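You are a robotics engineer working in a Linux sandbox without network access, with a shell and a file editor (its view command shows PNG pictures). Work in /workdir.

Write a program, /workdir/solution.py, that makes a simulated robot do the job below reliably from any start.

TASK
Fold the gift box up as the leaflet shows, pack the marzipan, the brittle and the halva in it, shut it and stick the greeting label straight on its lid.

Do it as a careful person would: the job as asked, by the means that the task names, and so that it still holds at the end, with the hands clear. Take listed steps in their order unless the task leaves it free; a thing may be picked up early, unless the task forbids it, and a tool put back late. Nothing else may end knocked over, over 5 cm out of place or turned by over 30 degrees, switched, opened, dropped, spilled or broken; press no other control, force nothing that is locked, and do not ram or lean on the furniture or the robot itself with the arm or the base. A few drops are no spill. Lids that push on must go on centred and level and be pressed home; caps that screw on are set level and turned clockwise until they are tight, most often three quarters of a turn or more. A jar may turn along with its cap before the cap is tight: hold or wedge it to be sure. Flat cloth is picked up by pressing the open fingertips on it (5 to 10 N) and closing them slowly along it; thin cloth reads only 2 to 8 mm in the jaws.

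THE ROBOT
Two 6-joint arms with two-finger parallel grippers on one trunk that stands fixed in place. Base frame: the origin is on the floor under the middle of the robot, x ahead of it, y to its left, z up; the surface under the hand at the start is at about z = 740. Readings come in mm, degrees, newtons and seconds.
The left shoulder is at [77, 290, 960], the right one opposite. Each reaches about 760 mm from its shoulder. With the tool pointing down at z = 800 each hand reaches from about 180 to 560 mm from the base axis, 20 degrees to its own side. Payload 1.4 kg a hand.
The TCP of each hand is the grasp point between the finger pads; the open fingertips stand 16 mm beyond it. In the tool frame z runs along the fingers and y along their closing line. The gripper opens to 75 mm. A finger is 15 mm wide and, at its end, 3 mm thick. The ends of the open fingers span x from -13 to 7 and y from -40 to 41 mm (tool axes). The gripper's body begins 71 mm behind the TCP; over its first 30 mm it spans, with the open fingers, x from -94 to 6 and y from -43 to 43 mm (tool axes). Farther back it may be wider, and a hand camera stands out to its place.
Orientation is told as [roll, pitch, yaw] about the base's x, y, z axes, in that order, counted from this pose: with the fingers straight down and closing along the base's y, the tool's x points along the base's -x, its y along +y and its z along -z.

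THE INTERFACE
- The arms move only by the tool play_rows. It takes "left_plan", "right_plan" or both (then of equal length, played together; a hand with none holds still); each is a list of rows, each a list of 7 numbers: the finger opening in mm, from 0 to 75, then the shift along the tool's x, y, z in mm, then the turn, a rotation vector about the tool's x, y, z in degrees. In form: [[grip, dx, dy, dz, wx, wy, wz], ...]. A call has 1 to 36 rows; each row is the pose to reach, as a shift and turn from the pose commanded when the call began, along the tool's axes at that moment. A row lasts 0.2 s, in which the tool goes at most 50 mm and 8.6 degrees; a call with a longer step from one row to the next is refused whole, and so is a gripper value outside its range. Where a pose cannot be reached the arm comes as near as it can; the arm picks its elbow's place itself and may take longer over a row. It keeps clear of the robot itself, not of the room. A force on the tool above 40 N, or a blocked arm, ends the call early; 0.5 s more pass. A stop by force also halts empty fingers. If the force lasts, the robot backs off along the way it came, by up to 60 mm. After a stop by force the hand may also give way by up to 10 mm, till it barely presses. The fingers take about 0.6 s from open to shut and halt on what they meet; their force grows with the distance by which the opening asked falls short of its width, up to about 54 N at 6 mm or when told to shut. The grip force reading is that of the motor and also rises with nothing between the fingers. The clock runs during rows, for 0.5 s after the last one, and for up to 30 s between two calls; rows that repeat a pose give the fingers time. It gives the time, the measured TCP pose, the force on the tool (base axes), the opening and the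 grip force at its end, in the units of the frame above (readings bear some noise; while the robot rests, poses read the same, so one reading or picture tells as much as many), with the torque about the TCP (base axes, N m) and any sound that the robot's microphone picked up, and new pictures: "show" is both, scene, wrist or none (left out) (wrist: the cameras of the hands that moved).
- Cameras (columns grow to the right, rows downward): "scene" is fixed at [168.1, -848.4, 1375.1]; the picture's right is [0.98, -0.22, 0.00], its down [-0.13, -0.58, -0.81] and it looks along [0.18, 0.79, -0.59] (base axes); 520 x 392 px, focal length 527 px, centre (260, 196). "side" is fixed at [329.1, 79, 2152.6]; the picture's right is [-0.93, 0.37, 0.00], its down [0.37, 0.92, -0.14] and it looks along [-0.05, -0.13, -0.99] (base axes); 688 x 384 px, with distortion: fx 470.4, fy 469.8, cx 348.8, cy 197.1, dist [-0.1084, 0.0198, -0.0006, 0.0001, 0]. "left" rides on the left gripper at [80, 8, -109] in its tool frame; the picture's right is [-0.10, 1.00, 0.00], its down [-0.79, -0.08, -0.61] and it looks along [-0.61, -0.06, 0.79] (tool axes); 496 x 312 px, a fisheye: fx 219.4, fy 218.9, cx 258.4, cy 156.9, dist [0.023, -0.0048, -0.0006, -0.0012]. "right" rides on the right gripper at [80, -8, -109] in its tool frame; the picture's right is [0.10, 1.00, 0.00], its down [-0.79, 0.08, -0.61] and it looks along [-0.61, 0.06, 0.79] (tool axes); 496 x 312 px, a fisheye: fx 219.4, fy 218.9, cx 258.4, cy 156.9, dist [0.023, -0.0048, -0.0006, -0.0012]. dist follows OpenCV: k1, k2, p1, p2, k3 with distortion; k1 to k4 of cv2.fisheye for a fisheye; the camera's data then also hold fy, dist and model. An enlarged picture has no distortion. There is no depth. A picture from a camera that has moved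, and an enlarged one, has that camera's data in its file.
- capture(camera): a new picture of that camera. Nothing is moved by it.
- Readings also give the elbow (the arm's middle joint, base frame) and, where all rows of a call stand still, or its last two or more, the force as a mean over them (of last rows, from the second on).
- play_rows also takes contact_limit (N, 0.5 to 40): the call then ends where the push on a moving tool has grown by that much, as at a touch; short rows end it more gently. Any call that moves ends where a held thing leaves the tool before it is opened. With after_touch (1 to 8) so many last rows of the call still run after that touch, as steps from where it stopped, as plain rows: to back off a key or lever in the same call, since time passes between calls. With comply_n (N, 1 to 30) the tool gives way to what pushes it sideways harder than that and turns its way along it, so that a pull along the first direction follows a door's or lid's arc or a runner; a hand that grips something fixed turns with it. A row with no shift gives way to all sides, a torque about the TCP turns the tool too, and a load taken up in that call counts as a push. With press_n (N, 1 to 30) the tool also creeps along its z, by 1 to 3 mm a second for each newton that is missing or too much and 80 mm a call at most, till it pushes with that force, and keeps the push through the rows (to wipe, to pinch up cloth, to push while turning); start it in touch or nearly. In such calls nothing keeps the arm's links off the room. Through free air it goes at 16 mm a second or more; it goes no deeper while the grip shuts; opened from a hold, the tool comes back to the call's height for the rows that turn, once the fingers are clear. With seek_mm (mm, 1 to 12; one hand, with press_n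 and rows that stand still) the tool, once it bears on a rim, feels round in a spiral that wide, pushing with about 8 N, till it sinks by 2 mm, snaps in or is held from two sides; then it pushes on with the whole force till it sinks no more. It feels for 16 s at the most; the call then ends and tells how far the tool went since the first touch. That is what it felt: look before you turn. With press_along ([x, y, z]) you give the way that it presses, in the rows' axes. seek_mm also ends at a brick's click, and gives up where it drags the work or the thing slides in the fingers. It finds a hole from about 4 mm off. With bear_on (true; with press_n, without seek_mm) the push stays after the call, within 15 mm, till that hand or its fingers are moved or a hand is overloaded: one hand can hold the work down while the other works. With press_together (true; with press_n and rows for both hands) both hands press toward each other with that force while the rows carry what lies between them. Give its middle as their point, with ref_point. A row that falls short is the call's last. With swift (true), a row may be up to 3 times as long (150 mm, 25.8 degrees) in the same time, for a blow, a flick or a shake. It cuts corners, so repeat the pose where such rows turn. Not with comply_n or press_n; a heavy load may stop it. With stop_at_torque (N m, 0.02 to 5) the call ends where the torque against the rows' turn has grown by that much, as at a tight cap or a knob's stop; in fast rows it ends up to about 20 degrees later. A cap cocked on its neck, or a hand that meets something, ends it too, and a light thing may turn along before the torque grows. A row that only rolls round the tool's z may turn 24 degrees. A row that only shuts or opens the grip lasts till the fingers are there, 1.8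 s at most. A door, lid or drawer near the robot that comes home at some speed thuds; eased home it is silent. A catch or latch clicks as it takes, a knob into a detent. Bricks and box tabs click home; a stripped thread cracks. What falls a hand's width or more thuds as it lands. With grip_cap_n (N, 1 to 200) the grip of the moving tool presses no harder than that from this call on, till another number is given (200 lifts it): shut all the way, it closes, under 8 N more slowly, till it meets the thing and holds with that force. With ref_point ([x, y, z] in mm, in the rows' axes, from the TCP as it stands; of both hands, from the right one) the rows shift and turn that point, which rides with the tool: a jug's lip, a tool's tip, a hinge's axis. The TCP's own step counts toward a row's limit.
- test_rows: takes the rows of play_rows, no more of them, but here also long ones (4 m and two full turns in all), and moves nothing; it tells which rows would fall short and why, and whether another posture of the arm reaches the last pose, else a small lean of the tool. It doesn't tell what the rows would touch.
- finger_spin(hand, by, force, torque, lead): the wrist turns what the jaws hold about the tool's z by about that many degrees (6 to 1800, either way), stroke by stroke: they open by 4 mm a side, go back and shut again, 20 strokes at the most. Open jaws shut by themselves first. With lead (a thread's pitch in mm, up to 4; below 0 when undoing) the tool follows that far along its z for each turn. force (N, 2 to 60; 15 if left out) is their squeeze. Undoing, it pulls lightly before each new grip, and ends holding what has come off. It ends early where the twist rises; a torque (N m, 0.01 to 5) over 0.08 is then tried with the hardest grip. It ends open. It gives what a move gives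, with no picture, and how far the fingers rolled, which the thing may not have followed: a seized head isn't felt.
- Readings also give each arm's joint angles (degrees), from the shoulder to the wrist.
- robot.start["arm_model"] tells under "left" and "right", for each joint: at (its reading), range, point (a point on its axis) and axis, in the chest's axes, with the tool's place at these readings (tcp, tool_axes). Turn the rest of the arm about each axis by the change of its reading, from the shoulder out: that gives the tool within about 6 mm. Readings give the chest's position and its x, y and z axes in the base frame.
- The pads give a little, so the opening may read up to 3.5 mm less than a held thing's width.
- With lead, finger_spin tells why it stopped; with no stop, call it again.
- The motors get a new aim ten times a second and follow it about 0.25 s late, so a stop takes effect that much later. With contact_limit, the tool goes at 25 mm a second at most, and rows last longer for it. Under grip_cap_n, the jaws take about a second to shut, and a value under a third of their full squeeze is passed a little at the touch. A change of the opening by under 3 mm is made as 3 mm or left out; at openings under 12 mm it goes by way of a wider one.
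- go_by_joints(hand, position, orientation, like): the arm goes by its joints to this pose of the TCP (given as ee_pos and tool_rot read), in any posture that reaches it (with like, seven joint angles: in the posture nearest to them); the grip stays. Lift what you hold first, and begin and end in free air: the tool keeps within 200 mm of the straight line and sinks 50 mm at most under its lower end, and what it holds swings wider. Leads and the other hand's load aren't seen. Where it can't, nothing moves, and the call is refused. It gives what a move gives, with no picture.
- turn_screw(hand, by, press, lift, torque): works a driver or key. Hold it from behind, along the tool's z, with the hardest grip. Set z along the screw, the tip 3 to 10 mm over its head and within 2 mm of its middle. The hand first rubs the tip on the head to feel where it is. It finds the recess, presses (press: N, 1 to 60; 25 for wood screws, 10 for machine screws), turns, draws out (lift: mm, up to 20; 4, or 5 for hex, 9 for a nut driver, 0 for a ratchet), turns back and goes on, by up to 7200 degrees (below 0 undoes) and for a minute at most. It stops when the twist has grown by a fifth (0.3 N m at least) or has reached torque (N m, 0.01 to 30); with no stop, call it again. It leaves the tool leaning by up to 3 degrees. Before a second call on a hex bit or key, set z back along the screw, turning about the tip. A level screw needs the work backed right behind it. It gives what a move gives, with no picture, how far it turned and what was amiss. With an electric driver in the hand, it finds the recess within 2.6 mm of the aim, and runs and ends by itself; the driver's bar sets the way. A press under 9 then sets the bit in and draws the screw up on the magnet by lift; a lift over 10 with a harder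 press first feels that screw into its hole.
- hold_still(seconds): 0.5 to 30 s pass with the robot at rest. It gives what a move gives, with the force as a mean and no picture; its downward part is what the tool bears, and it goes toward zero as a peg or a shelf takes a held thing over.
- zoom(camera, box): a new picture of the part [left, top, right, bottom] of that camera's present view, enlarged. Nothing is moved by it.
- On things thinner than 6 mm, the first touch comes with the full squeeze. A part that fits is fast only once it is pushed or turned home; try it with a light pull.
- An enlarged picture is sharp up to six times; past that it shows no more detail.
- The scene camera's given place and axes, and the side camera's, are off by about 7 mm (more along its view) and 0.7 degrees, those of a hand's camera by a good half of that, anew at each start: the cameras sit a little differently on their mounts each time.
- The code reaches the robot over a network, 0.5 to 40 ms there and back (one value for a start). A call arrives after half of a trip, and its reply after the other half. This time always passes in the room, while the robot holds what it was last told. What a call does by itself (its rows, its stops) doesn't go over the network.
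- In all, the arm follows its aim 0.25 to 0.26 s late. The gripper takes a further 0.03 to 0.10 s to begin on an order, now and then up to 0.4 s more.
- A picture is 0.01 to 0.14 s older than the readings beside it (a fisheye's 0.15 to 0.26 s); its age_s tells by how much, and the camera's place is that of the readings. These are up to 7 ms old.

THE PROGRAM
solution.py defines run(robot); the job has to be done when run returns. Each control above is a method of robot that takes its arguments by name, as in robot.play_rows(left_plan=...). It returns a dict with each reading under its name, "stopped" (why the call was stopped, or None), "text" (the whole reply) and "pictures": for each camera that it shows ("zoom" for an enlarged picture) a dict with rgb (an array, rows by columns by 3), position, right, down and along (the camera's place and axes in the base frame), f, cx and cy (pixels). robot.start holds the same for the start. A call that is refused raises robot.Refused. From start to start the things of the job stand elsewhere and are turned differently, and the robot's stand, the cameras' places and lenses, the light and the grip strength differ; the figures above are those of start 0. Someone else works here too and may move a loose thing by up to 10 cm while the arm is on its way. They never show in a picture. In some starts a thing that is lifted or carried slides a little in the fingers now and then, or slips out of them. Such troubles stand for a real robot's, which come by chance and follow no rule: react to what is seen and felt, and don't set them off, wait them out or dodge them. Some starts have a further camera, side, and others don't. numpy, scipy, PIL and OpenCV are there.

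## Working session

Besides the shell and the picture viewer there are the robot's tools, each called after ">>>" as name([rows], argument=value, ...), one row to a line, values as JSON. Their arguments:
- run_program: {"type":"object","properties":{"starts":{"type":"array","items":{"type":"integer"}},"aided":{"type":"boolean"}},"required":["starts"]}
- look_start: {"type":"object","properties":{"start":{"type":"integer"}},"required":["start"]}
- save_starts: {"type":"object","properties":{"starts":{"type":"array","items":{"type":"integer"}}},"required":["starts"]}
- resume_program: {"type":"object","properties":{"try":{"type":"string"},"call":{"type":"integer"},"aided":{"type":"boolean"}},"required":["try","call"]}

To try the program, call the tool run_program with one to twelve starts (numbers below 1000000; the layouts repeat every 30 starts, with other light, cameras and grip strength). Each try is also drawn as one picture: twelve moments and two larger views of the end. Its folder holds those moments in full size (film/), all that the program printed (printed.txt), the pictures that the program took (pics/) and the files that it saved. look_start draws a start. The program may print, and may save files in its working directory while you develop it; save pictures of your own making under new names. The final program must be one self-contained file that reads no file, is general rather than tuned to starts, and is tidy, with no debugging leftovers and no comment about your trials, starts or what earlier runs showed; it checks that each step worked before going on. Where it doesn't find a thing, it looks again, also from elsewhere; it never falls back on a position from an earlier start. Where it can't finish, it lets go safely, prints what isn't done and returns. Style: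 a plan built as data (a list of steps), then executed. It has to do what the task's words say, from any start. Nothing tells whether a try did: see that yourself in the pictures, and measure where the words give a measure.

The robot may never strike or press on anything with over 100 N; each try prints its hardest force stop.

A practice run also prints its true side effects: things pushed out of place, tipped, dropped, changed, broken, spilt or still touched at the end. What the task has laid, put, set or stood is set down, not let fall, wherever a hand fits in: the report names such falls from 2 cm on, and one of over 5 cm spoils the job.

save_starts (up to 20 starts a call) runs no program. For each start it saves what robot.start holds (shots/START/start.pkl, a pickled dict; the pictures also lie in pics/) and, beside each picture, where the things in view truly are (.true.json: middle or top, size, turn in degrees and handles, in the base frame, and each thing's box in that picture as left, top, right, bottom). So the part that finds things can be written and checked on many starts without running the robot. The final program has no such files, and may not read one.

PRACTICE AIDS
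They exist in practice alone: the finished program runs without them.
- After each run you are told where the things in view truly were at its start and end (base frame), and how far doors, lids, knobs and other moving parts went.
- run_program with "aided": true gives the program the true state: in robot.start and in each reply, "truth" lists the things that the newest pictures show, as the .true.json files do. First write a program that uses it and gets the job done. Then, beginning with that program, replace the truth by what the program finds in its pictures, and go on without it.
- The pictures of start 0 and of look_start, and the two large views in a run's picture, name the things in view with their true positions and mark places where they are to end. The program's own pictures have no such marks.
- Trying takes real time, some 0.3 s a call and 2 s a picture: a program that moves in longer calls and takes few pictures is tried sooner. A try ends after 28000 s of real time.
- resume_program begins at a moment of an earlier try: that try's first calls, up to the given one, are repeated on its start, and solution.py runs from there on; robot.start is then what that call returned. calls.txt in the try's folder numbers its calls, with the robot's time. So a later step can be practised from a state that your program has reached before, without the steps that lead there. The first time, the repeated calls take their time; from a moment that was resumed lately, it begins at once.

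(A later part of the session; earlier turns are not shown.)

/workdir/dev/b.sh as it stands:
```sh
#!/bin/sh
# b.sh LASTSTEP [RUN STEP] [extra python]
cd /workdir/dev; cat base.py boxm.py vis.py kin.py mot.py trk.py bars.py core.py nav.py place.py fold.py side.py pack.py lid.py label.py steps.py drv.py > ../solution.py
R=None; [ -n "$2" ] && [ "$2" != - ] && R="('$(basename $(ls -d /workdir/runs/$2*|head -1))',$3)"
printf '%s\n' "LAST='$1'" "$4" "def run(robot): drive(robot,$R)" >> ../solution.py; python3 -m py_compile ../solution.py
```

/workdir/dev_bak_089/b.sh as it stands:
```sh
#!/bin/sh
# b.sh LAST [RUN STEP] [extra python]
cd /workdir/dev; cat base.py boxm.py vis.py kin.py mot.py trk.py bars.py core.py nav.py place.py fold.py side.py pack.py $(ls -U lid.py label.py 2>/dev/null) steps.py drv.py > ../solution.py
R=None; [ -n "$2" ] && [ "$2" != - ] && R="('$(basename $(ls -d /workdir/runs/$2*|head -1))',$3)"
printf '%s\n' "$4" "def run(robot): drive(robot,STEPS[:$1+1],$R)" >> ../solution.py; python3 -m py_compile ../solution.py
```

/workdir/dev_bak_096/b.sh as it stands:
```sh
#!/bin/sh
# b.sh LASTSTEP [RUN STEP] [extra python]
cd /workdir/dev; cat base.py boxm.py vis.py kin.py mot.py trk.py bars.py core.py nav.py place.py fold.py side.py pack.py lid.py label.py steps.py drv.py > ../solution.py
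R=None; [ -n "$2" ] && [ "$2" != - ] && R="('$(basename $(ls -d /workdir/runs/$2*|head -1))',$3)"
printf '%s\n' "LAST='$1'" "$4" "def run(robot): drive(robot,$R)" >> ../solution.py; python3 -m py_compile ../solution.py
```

```bash
cd /workdir; cat dev/vis.py dev/kin.py dev/trk.py dev/bars.py; cat dev/lg.sh dev/sh2.py dev/dry.py dev/tchk.py
```

```text
def robust_fit(res,x,scale,steps=4,prior=None,eps=1e-2):
    """Gauss-Newton with Cauchy weights; prior: 1/sigma for each unknown"""
    x=np.array(x,float); P=np.zeros(len(x)) if prior is None else np.asarray(prior,float)**2
    for _ in range(steps):
        r=res(x); J=np.stack([(res(x+eps*e)-r)/eps for e in np.eye(len(x))],1)
        d=np.zeros(len(x))
        for _ in range(5):
            w=1/(1+((r+J@d)/scale)**2)/scale**2
            A=J.T@(J*w[:,None])+np.diag(P+1e-9); d=-np.linalg.solve(A,J.T@(w*r)+P*x)
        x=x+d
    return x,res(x),A
def peak(d,s):
    k=np.clip(np.argmax(d,1),1,d.shape[1]-2); a,b,c=np.take_along_axis(d,k[:,None]+[-1,0,1],1).T
    return s[k]+(s[1]-s[0])*np.clip(.5*(a-c)/np.minimum(a-2*b+c,-1e-6),-1,1),b
FINGER_BACK=[(6,3.3,11),(6,4.2,6),(6,5.3,0),(6,6.35,-6),(6,7.6,-12),(6,9.95,-18),(6,12.45,-24),(6,15,-30)]
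FINGER_PAD=[(-9.7,.4,12),(-14.3,.4,7),(-19.8,.4,0),(-23.9,.4,-7),(-28.2,.4,-14)]
FINGER_END=[(6,1.5,14.8)]
def finger_edges(gap):
    P=np.array(FINGER_BACK+FINGER_PAD+FINGER_END)+[0,gap/2,0]; D=np.array([(0,1,0)]*8+[(0,-1,0)]*5+[(0,0,1.)])
    return np.vstack([P,P*[1,-1,1]]),np.vstack([D,D*[1,-1,1]])
def fit_mount(pics,X,gap):
    p=pics[0]; img=cv2.GaussianBlur(np.mean([q['rgb'][...,1] for q in pics],0).astype(np.float32),(0,0),.6)
    P,D=finger_edges(gap); m=np.zeros(6)
    for reach in (14,8,5,3,2.5):
        u=project(p,P,X@delta(m)); n=project(p,P+D,X@delta(m))-u; n/=np.linalg.norm(n,axis=1)[:,None]
        s=np.arange(-reach-1,reach+1.1,.5); pr=np.log(sample(img,u[:,None]+s[None,:,None]*n[:,None])+20) if reach>4 else sample(img,u[:,None]+s[None,:,None]*n[:,None])
        t=u+peak(pr[:,4:]-pr[:,:-4],s[2:-2])[0][:,None]*n
        m,r,A=robust_fit(lambda m:((project(p,P,X@delta(m))-t)*n).sum(1),m,max(.4,reach/5),2,1/MOUNT_SPREAD)
    return m,A,np.median(np.abs(r))
MOUNT_SPREAD=np.array([2.5,2.5,4.5,.3,.3,.3])
JOINTS=(0,1,3,4,5,6)
class Kin:
    def __init__(s,m,chest=960.):
        s.at=np.array(m['at'])[list(JOINTS)]; s.rng=np.array(m['range'])[list(JOINTS)]
        s.pt=np.array(m['point'])[list(JOINTS)]+[0,0,chest]; s.ax=np.array(m['axis'])[list(JOINTS)]
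        s.ax/=np.linalg.norm(s.ax,axis=1)[:,None]
        u,_,v=np.linalg.svd(np.array(m['tool_axes']).T)
        s.T0=T_(u@v,np.array(m['tcp'])+[0,0,chest])
    def chain(s,q):
        T=np.eye(4); pts=[]; axs=[]
        for p,a,d in zip(s.pt,s.ax,np.radians(q-s.at)):
            pts.append(T[:3,:3]@p+T[:3,3]); axs.append(T[:3,:3]@a)
            R=cv2.Rodrigues(a*d)[0]; T=T@T_(R,p-R@p)
        return T@s.T0,np.array(pts),np.array(axs)
    def fk(s,q): return s.chain(q)[0]
    def jac(s,q):
        T,p,a=s.chain(q)
        return T,np.vstack([np.radians(np.cross(a,T[:3,3]-p)).T,a.T])
    def ik(s,G,q,n=30,spare=0):
        """The joints for a pose, and what is missed (mm, degrees). At the end of its reach the tool tilts rather than falls short."""
        q=np.array(q,float); w=np.array([1,1,1,.6,.6,.6]); low,high=s.rng[:,0]+spare*np.array([1,1,6,1,1,1]),s.rng[:,1]-spare
        for _ in range(n):
            T,J=s.jac(q); e=np.r_[G[:3,3]-T[:3,3],np.degrees(cv2.Rodrigues(G[:3,:3]@T[:3,:3].T)[0][:,0])]; J=J*w[:,None]
            for _ in range(3):
                d=np.linalg.solve(J.T@J+.02*np.eye(6),J.T@(e*w)); stuck=((q<=low)&(d<0))|((q>=high)&(d>0))
                if not stuck.any(): break
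                J[:,stuck]=0
            q=np.clip(q+d*min(1,12/max(1e-9,np.abs(d).max())),low,high)
            if np.abs(d).max()<.005: break
        return q,np.linalg.norm(e[:3])+np.linalg.norm(e[3:])/4
def joints(r,h): return np.array(r[h+'_joint angles'])[list(JOINTS)]
NAMES=list(PANELS)
HULL={n:cv2.convexHull(p['poly'].astype(np.float32),clockwise=False)[:,0].astype(float) for n,p in PANELS.items()}
def half_planes(poly):
    d=np.roll(poly,-1,0)-poly; n=np.c_[d[:,1],-d[:,0]]/np.linalg.norm(d,axis=1)[:,None]
    return n,(n*poly).sum(1)
SIDES={n:half_planes(p) for n,p in HULL.items()}
def outside(name,P):
    n,c=SIDES[name]; return (P[...,:2]@n.T-c).max(-1)
def rims(step=3.):
    rows=[]
    for k,(name,p) in enumerate(PANELS.items()):
        for a,b in zip(p['poly'],np.roll(p['poly'],-1,0)):
            L=np.linalg.norm(b-a)
            if L<6: continue
            d=(b-a)/L; n=np.array([d[1],-d[0]])
            for t in np.linspace(2.5,L-2.5,max(1,int(L/step))):
                q=a+d*t
                if abs(q[1])>227 and 19<abs(q[0])<45: continue
                joint=[max(k,j) for j,o in enumerate(NAMES) if (PANELS[o]['parent']==name or p['parent']==o) and outside(o,q+n)<0]
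                rows.append([*q,0,*n,0,k,joint[0] if joint else -1])
    rows=np.array(rows); return rows[:,:3],rows[:,3:6],rows[:,6].astype(int),rows[:,7].astype(int)
RIM,RIM_OUT,RIM_PANEL,RIM_HINGE=rims()
def stack(B,ang):
    F=frames(ang); return B@np.array([F[n] for n in NAMES])
def carry(F,P,k): return np.einsum('nij,nj->ni',F[k,:3,:3],P)+F[k,:3,3]
def first_hit(F,eye,P,own):
    """how far along each ray from the eye through P (1 at P) it first meets a panel other than its own"""
    best=np.full(len(P),np.inf)
    for k,name in enumerate(NAMES):
        o=(eye-F[k,:3,3])@F[k,:3,:3]; d=(P-eye)@F[k,:3,:3]
        t=(np.sign(o[2])*HALF_T-o[2])/np.where(np.abs(d[:,2])<1e-9,1e-9,d[:,2])
        best=np.where((t>0)&(t<best)&(own!=k)&(outside(name,o+t[:,None]*d)<0),t,best)
    return best
def corners(a,b): return np.array(np.meshgrid(*zip(a,b))).reshape(3,-1).T.astype(float)
def hand_parts(gap):
    plate=np.array([(6,0,16),(-5,0,16),(6,3.5,16),(6,8,-12),(-35,0,-15),(6,24,-50),(-55,0,-30),(6,0,-66)])
    root=np.array([(6,0,-30),(-55,0,-30),(-94,0,-43),(-94,0,-66),(6,24,-66),(6,24,-50),(-94,8,-66)])
    fingers=[(part+[0,gap/2,0])*[1,s,1] for part in (plate,root) for s in (1,-1)]
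    return fingers+[corners((-94,-43,-90),(6,43,-66)),corners((-76,-32,-260),(-12,32,-90)),corners((76,-20,-135),(104,20,-107))]
def hand_mask(p,C,hands):
    mask=np.zeros(p['rgb'].shape[:2],np.uint8)
    for T,gap,own in hands:
        for part in hand_parts(gap)[:5 if own else 7]:
            P=tf(T,np.vstack([part,(part[:,None]+part[None]).reshape(-1,3)/2])); d=P-C[:3,3]
            P=P[d@C[:3,2]>.1*np.linalg.norm(d,axis=1)]
            if len(P)>2:
                hull=cv2.convexHull(project(p,P,C).astype(np.int32)); cv2.fillConvexPoly(mask,hull,1); cv2.polylines(mask,[hull],True,1,7 if own else 17)
    return mask
class View:
    """A picture, prepared for finding the card in it. error: spread of the camera's place about pivot (mm, degrees)."""
    def __init__(s,p,C,hands=(),pivot=None,error=(4,1.2)):
        s.p,s.C,s.eye=p,C,C[:3,3]
        s.pivot=T_(np.eye(3),s.eye if pivot is None else pivot); s.error=np.repeat(error,3).astype(float)
        a=s.smooth=cv2.GaussianBlur(p["rgb"].astype(np.float32),(0,0),.8)
        s.green=np.log((a[...,1]+6)/(a[...,0]+6)); s.diff=a[...,1]-a[...,0]; s.light=np.log(a[...,1]+10)
        rows,cols=np.indices(a.shape[:2])
        s.free=1.-hand_mask(p,C,hands).astype(np.float32)
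        if p.get('model')=='fisheye': s.free[np.hypot(cols-p['cx'],rows-p['cy'])>236]=0
    def px(s,P): return project(s.p,P,s.C)
    def shift(s,x): return s.pivot@delta(x)@inv(s.pivot)
    def edges(s,F,ang,which=None):
        """The rim points that should show: place on the panel, panel, pixel, outward normal, and whether card lies beyond."""
        fold=np.array([ang.get(n,0.) for n in NAMES]+[0])[RIM_HINGE]
        use=(RIM_HINGE<0)|(fold>30)
        if which is not None: use&=np.isin(RIM_PANEL,which)
        k,N,fold,cut=RIM_PANEL[use],RIM_OUT[use],fold[use],RIM_HINGE[use]<0
        side=np.sign(np.einsum('nj,nj->n',s.eye-F[k,:3,3],F[k,:3,2]))
        L=RIM[use]+side[:,None]*[0,0,HALF_T]-N*(np.where(side>0,1.1,-.5)*HALF_T*np.tan(np.radians(np.minimum(fold,140))/2))[:,None]
        P=carry(F,L,k); u=s.px(P); far=np.linalg.norm(P-s.eye,axis=1)
        t=s.px(carry(F,L+np.cross([0,0,1],N),k))-u; n=np.c_[t[:,1],-t[:,0]]/(np.linalg.norm(t,axis=1)[:,None]+1e-9)
        scale=((s.px(carry(F,L+N,k))-u)*n).sum(1); n*=np.sign(scale)[:,None]; scale=np.abs(scale)
        band=((s.px(carry(F,L-side[:,None]*[0,0,2*HALF_T],k))-u)*n).sum(1)
        ok=(scale>.12)&((P-s.eye)@s.C[:3,2]>.2*far)&(sample(s.free,u[:,None])[:,0]>.99)&((1-first_hit(F,s.eye,P,k))*far<2.5)
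        beyond=first_hit(F,s.eye,carry(F,L+N*(3/np.maximum(scale,.3))[:,None],k),k)
        card=np.isfinite(beyond)&~(cut&(band>1.2))
        ok&=~(card&cut&((beyond-1)*far<6))
        return L[ok],k[ok],u[ok],n[ok],card[ok]
    def response(s,u,n,card,reach):
        """How much each place along the normals looks like the card's edge."""
        t=np.arange(-reach-2,reach+2.1,.5); pts=u[:,None]+t[None,:,None]*n[:,None]
        g,l,free,d=(sample(m,pts) for m in (s.green,s.light,s.free,s.diff))
        colour=np.clip((g[:,:-8]-.08)/.1,0,1)*np.clip((g[:,:-8]-np.minimum(g[:,6:-2],g[:,8:])-.06)/.12,0,1)
        colour*=np.clip((d[:,2:-6]-d[:,6:-2])/np.maximum(d[:,:-8],3),0,None)
        shade=np.clip((np.minimum(g[:,:-8],g[:,8:])-.08)/.1,0,1)*np.abs(l[:,2:-6]-l[:,6:-2])*2.5
        return t[4:-4],np.nan_to_num(np.where(card[:,None],np.maximum(colour,shade),colour)*free[:,:-8]*free[:,8:])
    def score(s,F,ang,which=None,reach=2):
        """Rim points that lie on an edge count for the model, the others against it."""
        L,k,u,n,card=s.edges(F,ang,which)
        if len(u)==0: return 0.
        t,r=s.response(u,n,card,reach)
        return float(((np.minimum(r/.4,1)*np.exp(-.5*(t/reach)**2)).max(1)-np.where(card,.2,.4)).sum())
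def family(name):
    ks=[]
    for k,n in enumerate(NAMES):
        if n==name or (PANELS[n]['parent'] and NAMES.index(PANELS[n]['parent']) in ks): ks.append(k)
    return ks
def planar(x,y,yaw,z=0.): return T_(Rz(yaw),[x,y,z])
def side_angles(outer,angle,fold):
    """The three hinges of a side flap, with its outer wall at an angle and the rest folded over by 0 to 90."""
    top=np.interp(fold,(0,65,90),(0,25,90))
    return {outer:angle,'top'+outer[-1]:top,'inner'+outer[-1]:2*fold-top}
class Fit:
    """The box's pose and hinge angles, and for each view the shift by which that camera sees it displaced."""
    def __init__(s,views,B,ang):
        s.views,s.B,s.ang=views,B,dict(ang); s.shifts=[np.eye(4)]*len(views); s.errors=np.zeros((len(views),6))
        s.count=0; s.share=0.; s.sigma={}; s.seen={}
    def score(s,ang=None,which=None,reach=2):
        ang=ang or s.ang; F=stack(s.B,ang)
        return sum(v.score(E@F,ang,which,reach) for v,E in zip(s.views,s.shifts))
    def scan(s,name,low,high):
        """Tries a hinge over its range and keeps the angle that the pictures bear out best."""
        tries=[{name:a} for a in np.arange(low,high+1,3.)]
        if name.startswith('outer'): tries=[side_angles(name,a,fold) for a in np.arange(low,high+1,6.) for fold in (0,9,18,30,42,54,66,78,90)]
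        s.ang.update(max(tries,key=lambda t:s.score(s.ang|t,family(name),3)-.02*abs(t[name]-s.ang[name])))
    def refine(s,spread,moved=(10,10,3),reaches=(14,8,5,3,2.5)):
        """Moves the model onto the edges in view. spread: how far off each hinge may be; moved: likewise the box."""
        free=list(spread); m=3+6*len(s.views); B,ang=s.B,s.ang
        x=np.r_[np.zeros(3),s.errors.ravel(),np.zeros(len(free))]
        prior=1/np.concatenate([moved,*[v.error for v in s.views],[spread[n] for n in free]])
        def state(x): return B@planar(*x[:3]),{**ang,**{n:ang.get(n,0.)+d for n,d in zip(free,x[m:])}},[v.shift(e) for v,e in zip(s.views,x[3:m].reshape(-1,6))]
        for reach in reaches:
            s.B,s.ang,s.shifts=state(x); F=stack(s.B,s.ang); found=[]; tally=[]
            for v,E in zip(s.views,s.shifts):
                L,k,u,n,card=v.edges(E@F,s.ang); off=top=np.zeros(0)
                if len(u):
                    t,r=v.response(u,n,card,reach); off,top=peak(r*np.exp(-.5*(t/reach)**2),t)
                ok=top>.12; found.append((L[ok],k[ok],(u+off[:,None]*n)[ok],n[ok],np.where(card,.6,1)[ok]))
                tally.append(np.c_[k,card,ok&(np.abs(off)<1.3)])
            if sum(len(f[0]) for f in found)<20: return s
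            def misses(x):
                B,ang,shifts=state(x); F=stack(B,ang)
                return np.concatenate([((v.px(carry(E@F,L,k))-goal)*n).sum(1)*w for v,E,(L,k,goal,n,w) in zip(s.views,shifts,found)])
            x,_,A=robust_fit(misses,x,max(.6,reach/4),2,prior*2)
        s.B,s.ang,s.shifts=state(x); s.errors=x[3:m].reshape(-1,6); k,card,good=np.vstack(tally).T
        s.count=int(good.sum()); s.share=good[card==0].sum()/max(1,(card==0).sum())
        s.sigma=dict(zip(free,2*np.sqrt(np.diag(np.linalg.inv(A)))[m:])); s.seen={n:int(good[k==j].sum()) for j,n in enumerate(NAMES)}
        return s
    def sound(s): return s.count>60 and s.share>.62
def inner_points(step=22.):
    P,k=[],[]
    for j,name in enumerate(NAMES):
        low,high=HULL[name].min(0)+7,HULL[name].max(0)-7
        grid=np.array([(x,y,0) for x in np.linspace(low[0],high[0],int((high[0]-low[0])/step)+2) for y in np.linspace(low[1],high[1],int(max(0,high[1]-low[1])/step)+2)])
        grid=grid[outside(name,grid)<-5]; P.append(grid); k+=[j]*len(grid)
    return np.vstack(P),np.array(k)
INNER,INNER_PANEL=inner_points()
def search(views,B,ang,shift,turn,keep=4):
    """The poses within shift (mm) and turn (degrees) of B at which the model covers the most green, best first."""
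    F=stack(np.eye(4),ang); cut=np.flatnonzero(RIM_HINGE<0)[::5]
    inner=carry(F,INNER,INNER_PANEL); ring=carry(F,RIM[cut]+16*RIM_OUT[cut],RIM_PANEL[cut])
    steps=np.arange(-shift,shift+1,12.); grid=np.array([(x,y,0) for x in steps for y in steps]); turns=np.arange(-turn,turn+1,5.)
    total=np.zeros((len(turns),len(grid)))
    for v in views:
        clear=ring[np.isinf(first_hit(F,tf(inv(B),v.eye),ring,-1))]; P=np.vstack([inner,clear])
        weight=np.r_[np.ones(len(inner)),-.7*np.ones(len(clear))]; evidence=cv2.blur(np.clip(v.green/.2,-1,1)*v.free,(5,5))
        for j,a in enumerate(turns):
            W=tf(B@planar(0,0,a),P)+grid[:,None]; ahead=(W-v.eye)@v.C[:3,2]>10
            total[j]+=(np.nan_to_num(sample(evidence,v.px(W)))*ahead)@weight
    out=[]
    for _ in range(keep):
        j,i=np.unravel_index(np.argmax(total),total.shape); out.append(planar(*grid[i,:2],0)@B@planar(0,0,turns[j]))
        total[np.ix_(np.abs(turns-turns[j])<8,np.linalg.norm(grid-grid[i],axis=1)<20)]=-np.inf
    return out
SIZE=dict(marzipan=(100,32,18),brittle=(75,42,17),halva=(60,46,18),label=(85,60,.2))
SWEETS=('marzipan','brittle','halva')
BOARD_Z=748.; LABEL_Z=815.
def colour_of(v,name):
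    """How much each pixel looks like this thing, from 0 to 1."""
    r,g,b=np.log(v.smooth+6).transpose(2,0,1); red,blue=r-g,b-g
    if name=='label': return b/.8
    fit=dict(halva=(blue-red-.05)/.3,marzipan=np.minimum(red+blue-.08,red-.15)/.3,brittle=np.minimum(red-blue-.8,.45-red-blue)/.35)[name]
    return np.clip(fit,0,1)
def cuboid_edges(size):
    """Points on the edges of a block that stands on the origin, each with the normals of its two faces."""
    rows=[]; half=np.array(size)/2
    for along,a,b in (np.roll(np.eye(3),k,0) for k in range(3)):
        for n,m in ((a,b),(a,-b),(-a,b),(-a,-b)):
            rows+=[((n+m+t*along)*half+[0,0,half[2]],n,m,along) for t in np.linspace(-.85,.85,int(half@along/2))]
    return np.array(rows).transpose(1,0,2)
def fit_block(v,name,T,spread=(12,12,.01,.01,.01,10),reaches=(14,8,4,3)):
    """Moves a block onto its outline in the picture. Returns its pose, the share of the outline that fits, and the share in view."""
    P,A,B,D=cuboid_edges(SIZE[name]); colour=colour_of(v,name); x=np.zeros(6)
    for reach in reaches:
        G=T@delta(x); sight=tf(inv(G),v.eye)-P; rim=((sight*A).sum(1)>0)!=((sight*B).sum(1)>0)
        u=v.px(tf(G,P)); n=(v.px(tf(G,P+D))-u)[:,::-1]*[1,-1]; n/=np.linalg.norm(n,axis=1)[:,None]+1e-9
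        n*=np.sign(((v.px(tf(G,P+A+B))-u)*n).sum(1))[:,None]; use=rim&(sample(v.free,u[:,None])[:,0]>.99)
        if use.sum()<12: return G,0,0
        t=np.arange(-reach-3,reach+3.1,.5); line=u[use,None]+t[None,:,None]*n[use,None]; c,rgb=(np.nan_to_num(sample(m,line)) for m in (colour,v.smooth))
        step=np.linalg.norm(rgb[:,4:-8]-rgb[:,8:-4],axis=2); step/=np.linalg.norm(rgb[:,2:-10]+rgb[:,10:-2],axis=2)/2+20
        inside=np.clip(2*(np.max([c[:,:-12],c[:,2:-10],c[:,4:-8]],0)-c[:,12:]),0,1)
        off,top=peak(5*step*inside*np.exp(-.5*(t[6:-6]/reach)**2),t[6:-6]); goal=u[use]+off[:,None]*n[use]
        x,r,_=robust_fit(lambda x:((v.px(tf(T@delta(x),P[use]))-goal)*n[use]).sum(1)*(top>.15),x,max(.7,reach/4),2,2/np.array(spread))
    return T@delta(x),np.mean((top>.15)&(np.abs(r)<1.5)),use.sum()/rim.sum()
def find_block(v,name,z,x=(150,800),y=(-150,620)):
    """The likeliest pose of a thing that lies at this height, and how well it fits."""
    length,width,height=SIZE[name]; grid=np.stack(np.meshgrid(np.arange(*x,2.),np.arange(*y,2.),z+height),-1)[:,:,0]
    ahead=(grid-v.eye)@v.C[:3,2]>.2*np.linalg.norm(grid-v.eye,axis=2)
    mask=(np.nan_to_num(sample(colour_of(v,name)*v.free,v.px(grid)))*ahead>.45).astype(np.uint8); found=[(None,0)]
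    for outline in cv2.findContours(cv2.morphologyEx(mask,cv2.MORPH_CLOSE,np.ones((7,7))),cv2.RETR_EXTERNAL,cv2.CHAIN_APPROX_SIMPLE)[0]:
        centre,(a,b),turn=cv2.minAreaRect(outline*2)
        if .4<a*b/length/width<3:
            for yaw in (turn,turn+90):
                T,share,shown=fit_block(v,name,planar(centre[0]+x[0],centre[1]+y[0],yaw,z),(25,25,.01,.01,.01,20),(20,14,8,4,3)); found.append((T,share*shown))
    return max(found,key=lambda f:f[1])
def find_label(v):
    """The likeliest pose of the bright label on its dark feeder, and how well it fits."""
    x,y=np.meshgrid(np.arange(150,800,4.),np.arange(-720,0,4.)); grid=np.stack([x,y,0*x+LABEL_Z],-1); u=v.px(grid)
    shown=((grid-v.eye)@v.C[:3,2]>.2*np.linalg.norm(grid-v.eye,axis=2))&(sample(v.free,u)>.9); shown=shown.astype(np.float32)
    light=np.nan_to_num(sample(np.log(v.smooth.mean(2)+10),u))*shown; a,b=np.meshgrid(*[np.arange(-124,125,4.)]*2); best=(-1,)
    def mean(image,mask): return cv2.filter2D(image,-1,(mask/mask.sum()).astype(np.float32),borderType=cv2.BORDER_CONSTANT)
    for yaw in range(-60,61,10):
        si,co=sincos(yaw); along,across=co*a+si*b,np.abs(co*b-si*a)
        label=(np.abs(along)<39)&(across<27); feeder=(along>-14)&(along<92)&(across<53)&((along>47)|(across>34))
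        seen=[mean(shown,m)+1e-3 for m in (label,feeder)]; level=[mean(light,m)/n for m,n in zip((label,feeder),seen)]
        rough=[np.sqrt(np.maximum(0,mean(light**2,m)/n-l**2)) for m,n,l in zip((label,feeder),seen,level)]
        score=(level[0]-level[1]-rough[0]-2*rough[1])*seen[0]*seen[1]; k=np.argmax(score)
        best=max(best,(score.flat[k],x.flat[k],y.flat[k],yaw))
    T,share,shown=fit_block(v,'label',planar(*best[1:],LABEL_Z),reaches=(8,5,3,3))
    return T,share*shown*np.clip(best[0]/.4,0,1)
#!/bin/sh
# lg.sh RUN START [from step]
awk -v f="${3:-0}" 'BEGIN{p=(f==0)} /^[0-9]+ [a-z_]+ /{if($1>=f-1)p=1} p' /workdir/runs/$1_start$2/log.txt | sed -E 's/ [A-Z]{3,6}=-?[0-9]+//g; s/ [a-zA-Z]+=(8[6-9]|9[0-3])\b//g' | cut -c1-${C:-190}
exec(open('/workdir/dev/lib.py').read())
import os
def getrun(a): return sorted(glob.glob('/workdir/runs/*'),key=os.path.getmtime)[-1] if a=='-' else glob.glob(f'/workdir/runs/{a}*')[0]
def views_of(e): return [View(p,C,[(*e['hands'][h],h==c) for h in H],pv[:3,3],er[[0,3]]) for c,(p,C,pv,er) in zip(e['hs'],e['views'])]
if __name__=='__main__':
    log,peeks=pickle.load(open(getrun(sys.argv[1])+'/log.pkl','rb')); ims=[]; W=int(os.environ.get('W',400))
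    for a in sys.argv[2:]:
        if a[0]=='p':
            for i in (eval(f'[{a[1:]}]') if a[1:] else range(len(peeks))): ims.append((f'p{i} {peeks[i][0]}',(255*(peeks[i][1]/255.)**.7).astype(np.uint8)))
        else:
            for i in eval(f'[{a}]'):
                e=log[i]
                for v,E in zip(views_of(e),e['shifts']): ims.append((f"{i} {e['step']}",draw_edges(v,E@e['B'],e['ang'],max(1,W/496))))
    out=[]
    for n,a in ims:
        a=cv2.resize(a,(W,int(a.shape[0]*W/a.shape[1])),interpolation=cv2.INTER_AREA); cv2.putText(a,n,(3,14),0,.5,(255,255,0),1,cv2.LINE_AA); out.append(a)
    save('a.png',tile(out,min(len(out),int(os.environ.get('N',4)))))
"""dry run of solution.py (a resumed build) on an ideal robot; leaves a trail in runs/dry"""
import os,sys,collections
os.makedirs('/workdir/runs/dry',exist_ok=True); os.chdir('/workdir/runs/dry'); exec(open('/workdir/solution.py').read())
class Mock:
    class Refused(Exception): pass
    start={}
    def __getattr__(s,n): return lambda **k: collections.defaultdict(float,stopped=None)
def take(s,r):
    s.r=r; return r
_play=Bot.play
def play(s,ways,**k):
    r=_play(s,ways,**k)
    for h in ways: a=s.arm[h]; a.q=a.qc-a.load-a.dead*a.lag()*.7; a.gap=max(a.grip,3)
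    return r
Bot.take=take; Bot.play=play
Dev.spot=lambda *a:0; fit_block=lambda v,n,T,*a:(T,1,1); Dev.look=Dev.view=Dev.peek=Dev.expect=Dev.wait=lambda *a,**k:None
Dev.in_reach=lambda *a:True; Dev.spot_label=lambda *a:0; LOUD=1; TRACE=None; exec(os.environ.get('X','')); run(Mock())
exec(open('/workdir/dev/geo.py').read())
import os
run=sorted(glob.glob('/workdir/runs/*'),key=os.path.getmtime)[-1] if sys.argv[1]=='-' else glob.glob(f'/workdir/runs/{sys.argv[1]}*')[0]
trail=pickle.load(open(run+'/trail.pkl','rb')); lim=float(os.environ.get('L',5)); out={}; last={}; Q={}
for step,h,B,T,g,ang,E,n,(To,go) in trail:
    if len(sys.argv)>2 and not any(step.startswith(a) for a in sys.argv[2:]): continue
    if h in last and np.abs(last[h]-T).max()<.01: continue
    last[h]=T; Q[h]=reach(h,T,Q.get(h))[0]; pp=parts(h,T,g,Q[h]); tip=tf(inv(E)@T,TIP)
    far={k:(P[np.linalg.norm(P-tf(T,TIP),axis=1)>g/2+32] if k[0]=='f' else P) for k,P in pp.items()}
    c=clear(far,E,ang,lim=lim)
    if np.linalg.norm(T[:3,3]-To[:3,3])<220:
        d=hh(pp,parts(h,To,go))
        if d[0]<16: c['HH']=d[0]
    for k,v in c.items():
        key=(step,h[0],k.replace('f+','f').replace('f-','f'))
        if key not in out or v<out[key][0]: out[key]=(v,n,tip)
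cur=None
for (step,h,k),(v,n,tip) in out.items():
    if step!=cur: print('\n'+step,end=': '); cur=step
    print(f"{h} {k}={v}@{n}({','.join(str(int(x)) for x in tip)})",end='; ')
```

```bash
cd /workdir; for s in 1 3 5; do echo == $s; C=170 dev/lg.sh 102 $s 6; done; echo == 105; C=170 dev/lg.sh 105 3; echo == 104;  C=170 dev/lg.sh 104 1
```

```text
== 1
5 raise_back @ 54 399,-6,1,0 earBL=55 earBR=59
   held 399,-9,5 earBR=17 e-4,2,-0 e-1,-0,-3
   held 376,-12,2 back=140 earBL=-6 earFL=4 outerL=4 e-9,-4,2 e-0,-3,-1
6 crease_back @ 76 404,-7,1,0 earBL=11
fold the front wall up: the front wall did not lift
8 recover @ 111 410,-8,1,0 earBL=11
fold the front wall up: the front wall did not lift
10 recover @ 146 418,-10,2,0 earBL=11
fold the front wall up: the front wall did not lift
12 recover @ 181 425,-11,3,0 earBL=11
GIVEUP 12recover it has been tried 3 times
== 3
5 raise_back @ 53 378,-63,4,1 earBL=56 earBR=58
   held 381,-70,8 earBL=-4 earBR=16 e-4,1,0 e1,1,-0
   held 359,-73,4 back=138 earBL=-6 earFL=6 outerL=4 e-8,-1,1 e-1,-1,-0
6 crease_back @ 75 381,-68,2,0 earBL=12 earBR=5
   HITCH stopped in row 12 (left hand): the force on the tool passed its limit at 40 N (the readings are from after the 273,-131,781
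fold the front wall up: stopped in row 12 (left hand): the force on the tool passed its limit at 40 N (the readings are from after the stop); the commanded pose is now th
8 recover @ 94 382,-68,2,0 earBL=12 earBR=5
fold the front wall up: the front wall did not lift
10 recover @ 129 385,-69,2,0 earBL=12 earBR=5
fold the front wall up: the front wall did not lift
12 recover @ 164 386,-71,2,0 earBL=12 earBR=5
GIVEUP 12recover it has been tried 3 times
== 5
5 raise_back @ 50 397,6,-7,0 earBL=53 earBR=60
   held 398,5,-7 earBR=14 e-2,-2,2 e1,1,-1
   held 376,7,-10 back=138 e-9,-2,4 e0,0,-2
6 crease_back @ 72 407,8,-10,0 earBL=14 earBR=6
7 lift_front @ 83 411,5,-8,0  back=76 earBL=14 earBR=6 front=20
   held 411,5,-8  back=76 earBL=14 earBR=6 earFL=-7 earFR=-7 front=138 e1,1,-0 e1,3,-0
8 crease_front @ 93 411,5,-8,0 earBL=14 earBR=6
   held 411,5,-8  back=76 earBL=14 earBR=6 earFR=153 front=78 e-3,3,3 e-6,0,-3
9 crease_ear right F @ 107 411,5,-8,0  back=76 earBL=14 front=78
   held 412,5,-8  back=70 earBL=14 earBR=149 front=78 e-4,4,3 e1,2,1
10 crease_ear right B @ 121 412,5,-8,0  back=70 earBL=14 earFR=83 front=78
   held 413,4,-8  back=70 earBL=14 earFL=151 earFR=83 front=80 e-1,1,-1 e-4,-1,-1
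11 crease_ear left F @ 137 413,4,-8,0 back=70 earFR=83 front=78
   held 414,4,-8  back=74 earBL=23 earFR=83 front=78 e1,0,0 e-2,-0,0
12 crease_ear left B @ 151 414,4,-8,0 back=74 earFR=83 front=78
   held 415,5,-8  back=66 earBL=23 earFR=83 front=78 e0,0,1 e-4,-2,-0
13 crease_ear left B @ 165 415,5,-8,0 back=66 earFR=83 front=78
   held 415,5,-8  back=63 earBL=23 earFR=83 front=78 e-0,-1,-0 e-3,-1,-0
14 crease_ear left B @ 179 415,5,-8,0 back=63 earFR=83 front=78
GIVEUP 14crease_ear it has been tried 3 times
== 105
   mv 79 382,-68,2 -16,-324,74,-17,0 l:2,-15,85 e-18,-31,-26  front=1
   mv 83 382,-68,2 -16,-324,74,-17,0 l:0,-12,7 e-19,-28,-25  front=1
  look#0 l 86 0.54 d8,67,1
   mv 88 384,-70,2 -18,-322,74,-17,0 l:-1,-12,-14 e-21,-28,-15  front=1
   mv 92 384,-70,2 -18,-322,74,-17,0 r:-129,-118,37 e-15,-60,2  front=1
  look#1 r 78 0.01 d10,60,-2
   mv 97 384,-70,2 -18,-322,74,-17,0 r:-132,-123,3 e-18,-64,-2  front=1
   mv 101 384,-70,2 -18,-322,74,-17,0 r:-127,-124,3 e-27,-66,-1  front=1
   mv 105 384,-70,2 -18,-322,74,-17,0 r:-123,-121,4 e-23,-62,-0  front=2
   mv 109 386,-71,3 -26,-320,74,-18,0 r:-74,-88,53 e22,-29,28  front=0
   mv 113 386,-71,3 -26,-320,74,-18,0 r:-68,-94,61 e18,-36,21  front=0
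   mv 117 386,-71,3 -26,-320,74,-18,0 r:-70,-107,52 e0,-48,6  front=0
   mv 121 386,-71,3 -26,-320,74,-18,0 r:-58,-113,53 e-7,-55,1  front=0
== 104
   mv 79 404,-7,1 57,-416,74,0,0 l:11,28,103 e-9,12,-9  front=1
   mv 83 404,-7,1 57,-416,74,0,0 l:16,19,26 e-4,3,-5  front=1
   mv 88 404,-8,1 57,-415,74,0,0 l:13,21,-1 e-7,5,-2  front=1
   mv 92 405,-8,1 56,-415,74,0,0 r:-114,-61,29 e-1,-2,-5  front=1
   mv 97 405,-8,1 56,-415,74,0,0 r:-119,-65,5 e-5,-6,-0  front=1
   mv 101 405,-8,1 56,-415,74,0,0 r:-114,-67,4 e-14,-8,-1  front=1
   mv 105 405,-8,1 56,-415,74,0,0 r:-112,-67,5 e-13,-9,0  front=1
   mv 109 407,-8,1 54,-415,74,0,0 r:-63,-33,45 e33,25,20  front=0
   mv 113 407,-8,1 54,-415,74,0,0 r:-57,-38,58 e28,20,18  front=0
   mv 117 407,-8,1 54,-415,74,0,0 r:-58,-49,54 e12,9,6  front=0
   mv 121 407,-8,1 54,-415,74,0,0 r:-47,-56,53 e3,3,0  front=0
```

```bash
cd /workdir; dev/b.sh lift_front 102_start3 8 "MAXT=0; TSTEP='9'; TRACE=(2,'front'); TPEEK=dict(size=60,at=(-115,-58,15))"; echo ok
```

```text
ok
```

>>> resume_program(try="102_start3", call=94, aided=true)

```text
start 3: the program ran to its end; ended at 289 s after 177 calls; force stops 0; side effects: eid box is still touched; picture: runs/106_start3/film.png
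truly, at the start (base frame, mm): gift box middle [235.0, -115.0, 741.0], turned -93.0 degrees; marzipan middle [410.0, 258.0, 757.0], turned 89.0 degrees; gift box inside top [239.0, -115.0, 743.0], turned -93.0 degrees; brittle middle [328.0, 255.0, 756.0], turned 93.0 degrees; halva middle [246.0, 251.0, 757.0], turned 97.0 degrees; greeting label middle [377.0, -392.0, 815.0], turned -105.0 degrees; gift box back wall middle [328.0, -120.0, 741.0], turned to -0.0 degrees (shut 90.0, open 0.0); gift box left inner wall middle [246.0, 84.0, 741.0], turned to 0.0 degrees (shut 90.0, open 0.0); gift box left wall top middle [244.0, 50.0, 741.0], turned to 0.0 degrees (shut 90.0, open 0.0); gift box right back ear middle [320.0, -242.0, 741.0], turned to 0.0 degrees (shut 90.0, open 0.0); gift box left back ear middle [333.0, 2.0, 741.0], turned to 0.0 degrees (shut 90.0, open 0.0); gift box lid middle [419.0, -125.0, 741.0], turned to -0.0 degrees (shut 90.0, open 0.0); gift box left outer wall middle [242.0, 15.0, 741.0], turned to 0.0 degrees (shut 90.0, open 0.0); gift box right outer wall middle [228.0, -245.0, 741.0], turned to 0.0 degrees (shut 90.0, open 0.0); gift box right lid wing middle [414.0, -235.0, 741.0], turned to 0.0 degrees (shut 90.0, open 0.0); sweets board middle [328.0, 255.0, 744.0], turned 93.0 degrees
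truly, at the end (base frame, mm): gift box middle [387.0, -69.0, 741.0], turned -87.0 degrees; marzipan middle [410.0, 258.0, 757.0], turned 89.0 degrees; gift box inside top [391.0, -69.0, 743.0], turned -87.0 degrees; brittle middle [328.0, 255.0, 756.0], turned 93.0 degrees; halva middle [246.0, 251.0, 757.0], turned 97.0 degrees; greeting label middle [377.0, -392.0, 815.0], turned -105.0 degrees; gift box back wall middle [456.0, -66.0, 772.0], turned to 76.4 degrees (shut 90.0, open 0.0); gift box front wall middle [294.0, -74.0, 741.0], turned to 0.0 degrees (shut 90.0, open 0.0); gift box right front ear middle [302.0, -196.0, 742.0], turned to 0.8 degrees (shut 90.0, open 0.0); gift box left outer wall middle [380.0, 60.0, 742.0], turned to 0.1 degrees (shut 90.0, open 0.0); gift box left back ear middle [444.0, 56.0, 772.0], turned to 11.8 degrees (shut 90.0, open 0.0); gift box lid middle [477.0, -65.0, 861.0], turned to -0.1 degrees (shut 90.0, open 0.0); gift box left wall top middle [378.0, 95.0, 742.0], turned to 0.8 degrees (shut 90.0, open 0.0); gift box left front ear middle [289.0, 48.0, 742.0], turned to 1.0 degrees (shut 90.0, open 0.0); gift box left lid wing middle [472.0, 46.0, 862.0], turned to -0.7 degrees (shut 90.0, open 0.0); gift box right outer wall middle [394.0, -199.0, 742.0], turned to 0.1 degrees (shut 90.0, open 0.0)
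truly, parts that move: gift box back wall turns from 90 (shut) to 0 (open) degrees: -0 at the start, -0 to 77.2 on the way, 76.4 at the end; gift box left inner wall turns from 90 (shut) to 0 (open) degrees: 0 at the start, 0 to 0.5 on the way, 0.5 at the end; gift box left wall top turns from 90 (shut) to 0 (open) degrees: 0 at the start, 0 to 1 on the way, 0.8 at the end; gift box right back ear turns from 90 (shut) to 0 (open) degrees: 0 at the start, 0 to 5.2 on the way, 5.2 at the end; gift box left back ear turns from 90 (shut) to 0 (open) degrees: 0 at the start, 0 to 11.9 on the way, 11.8 at the end; gift box lid turns from 90 (shut) to 0 (open) degrees: -0 at the start, -0.2 to -0 on the way, -0.1 at the end; gift box left outer wall turns from 90 (shut) to 0 (open) degrees: 0 at the start, 0 to 0.1 on the way, 0.1 at the end; gift box right outer wall turns from 90 (shut) to 0 (open) degrees: 0 at the start, 0 to 0.2 on the way, 0.1 at the end
END 10recover 271 ['9lift_front@268']
```

```bash
cd /workdir; C=170 dev/lg.sh 106 3 | head -24; W=330 N=4 python3 dev/sh2.py 106 p0,1,2,3,4,5,6,7
```

```text
    0 383,-68,2,0  front=1 -120,-64,4 e-7,-5,-0
    2 383,-68,2,0  front=1 -120,-64,4 e-7,-6,-1
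    0 383,-68,2,0  front=1 -118,-64,4 e-18,-5,-1
    2 383,-68,2,0  front=1 -117,-64,5 e-17,-5,-0
    4 385,-68,3,0  front=0 -59,-32,45 e38,26,20
    6 385,-68,3,0  front=0 -55,-35,58 e31,24,17
    8 385,-68,3,0  front=0 -57,-50,53 e13,8,5
    10 385,-68,3,0  front=0 -47,-56,54 e3,2,0
    0 385,-68,3,0  front=0 -117,-64,5 e-4,-6,0
    2 385,-68,3,0  front=0 -118,-64,3 e-4,-6,-1
    0 385,-68,3,0  front=0 -114,-64,4 e-15,-6,-1
    2 385,-68,3,0  front=0 -114,-64,5 e-14,-6,-0
    4 386,-69,3,0  front=0 -58,-32,45 e38,27,20
    6 386,-69,3,0  front=0 -54,-37,57 e32,21,17
    8 386,-69,3,0  front=0 -57,-49,53 e13,9,6
    10 386,-69,3,0  front=0 -46,-55,53 e4,3,1
    0 386,-69,3,0  front=0 -120,-65,5 e-7,-7,0
    2 386,-69,3,0  front=0 -120,-65,4 e-7,-7,-0
    0 386,-69,3,0  front=0 -116,-66,4 e-16,-8,-1
    2 386,-69,3,0  front=0 -115,-66,5 e-15,-8,0
    4 386,-69,3,0  front=0 -58,-31,46 e38,28,21
    6 386,-69,3,0  front=0 -54,-35,58 e32,23,18
    8 386,-69,3,0  front=0 -57,-52,52 e13,7,4
    10 386,-69,3,0  front=0 -46,-56,53 e4,2,0
```

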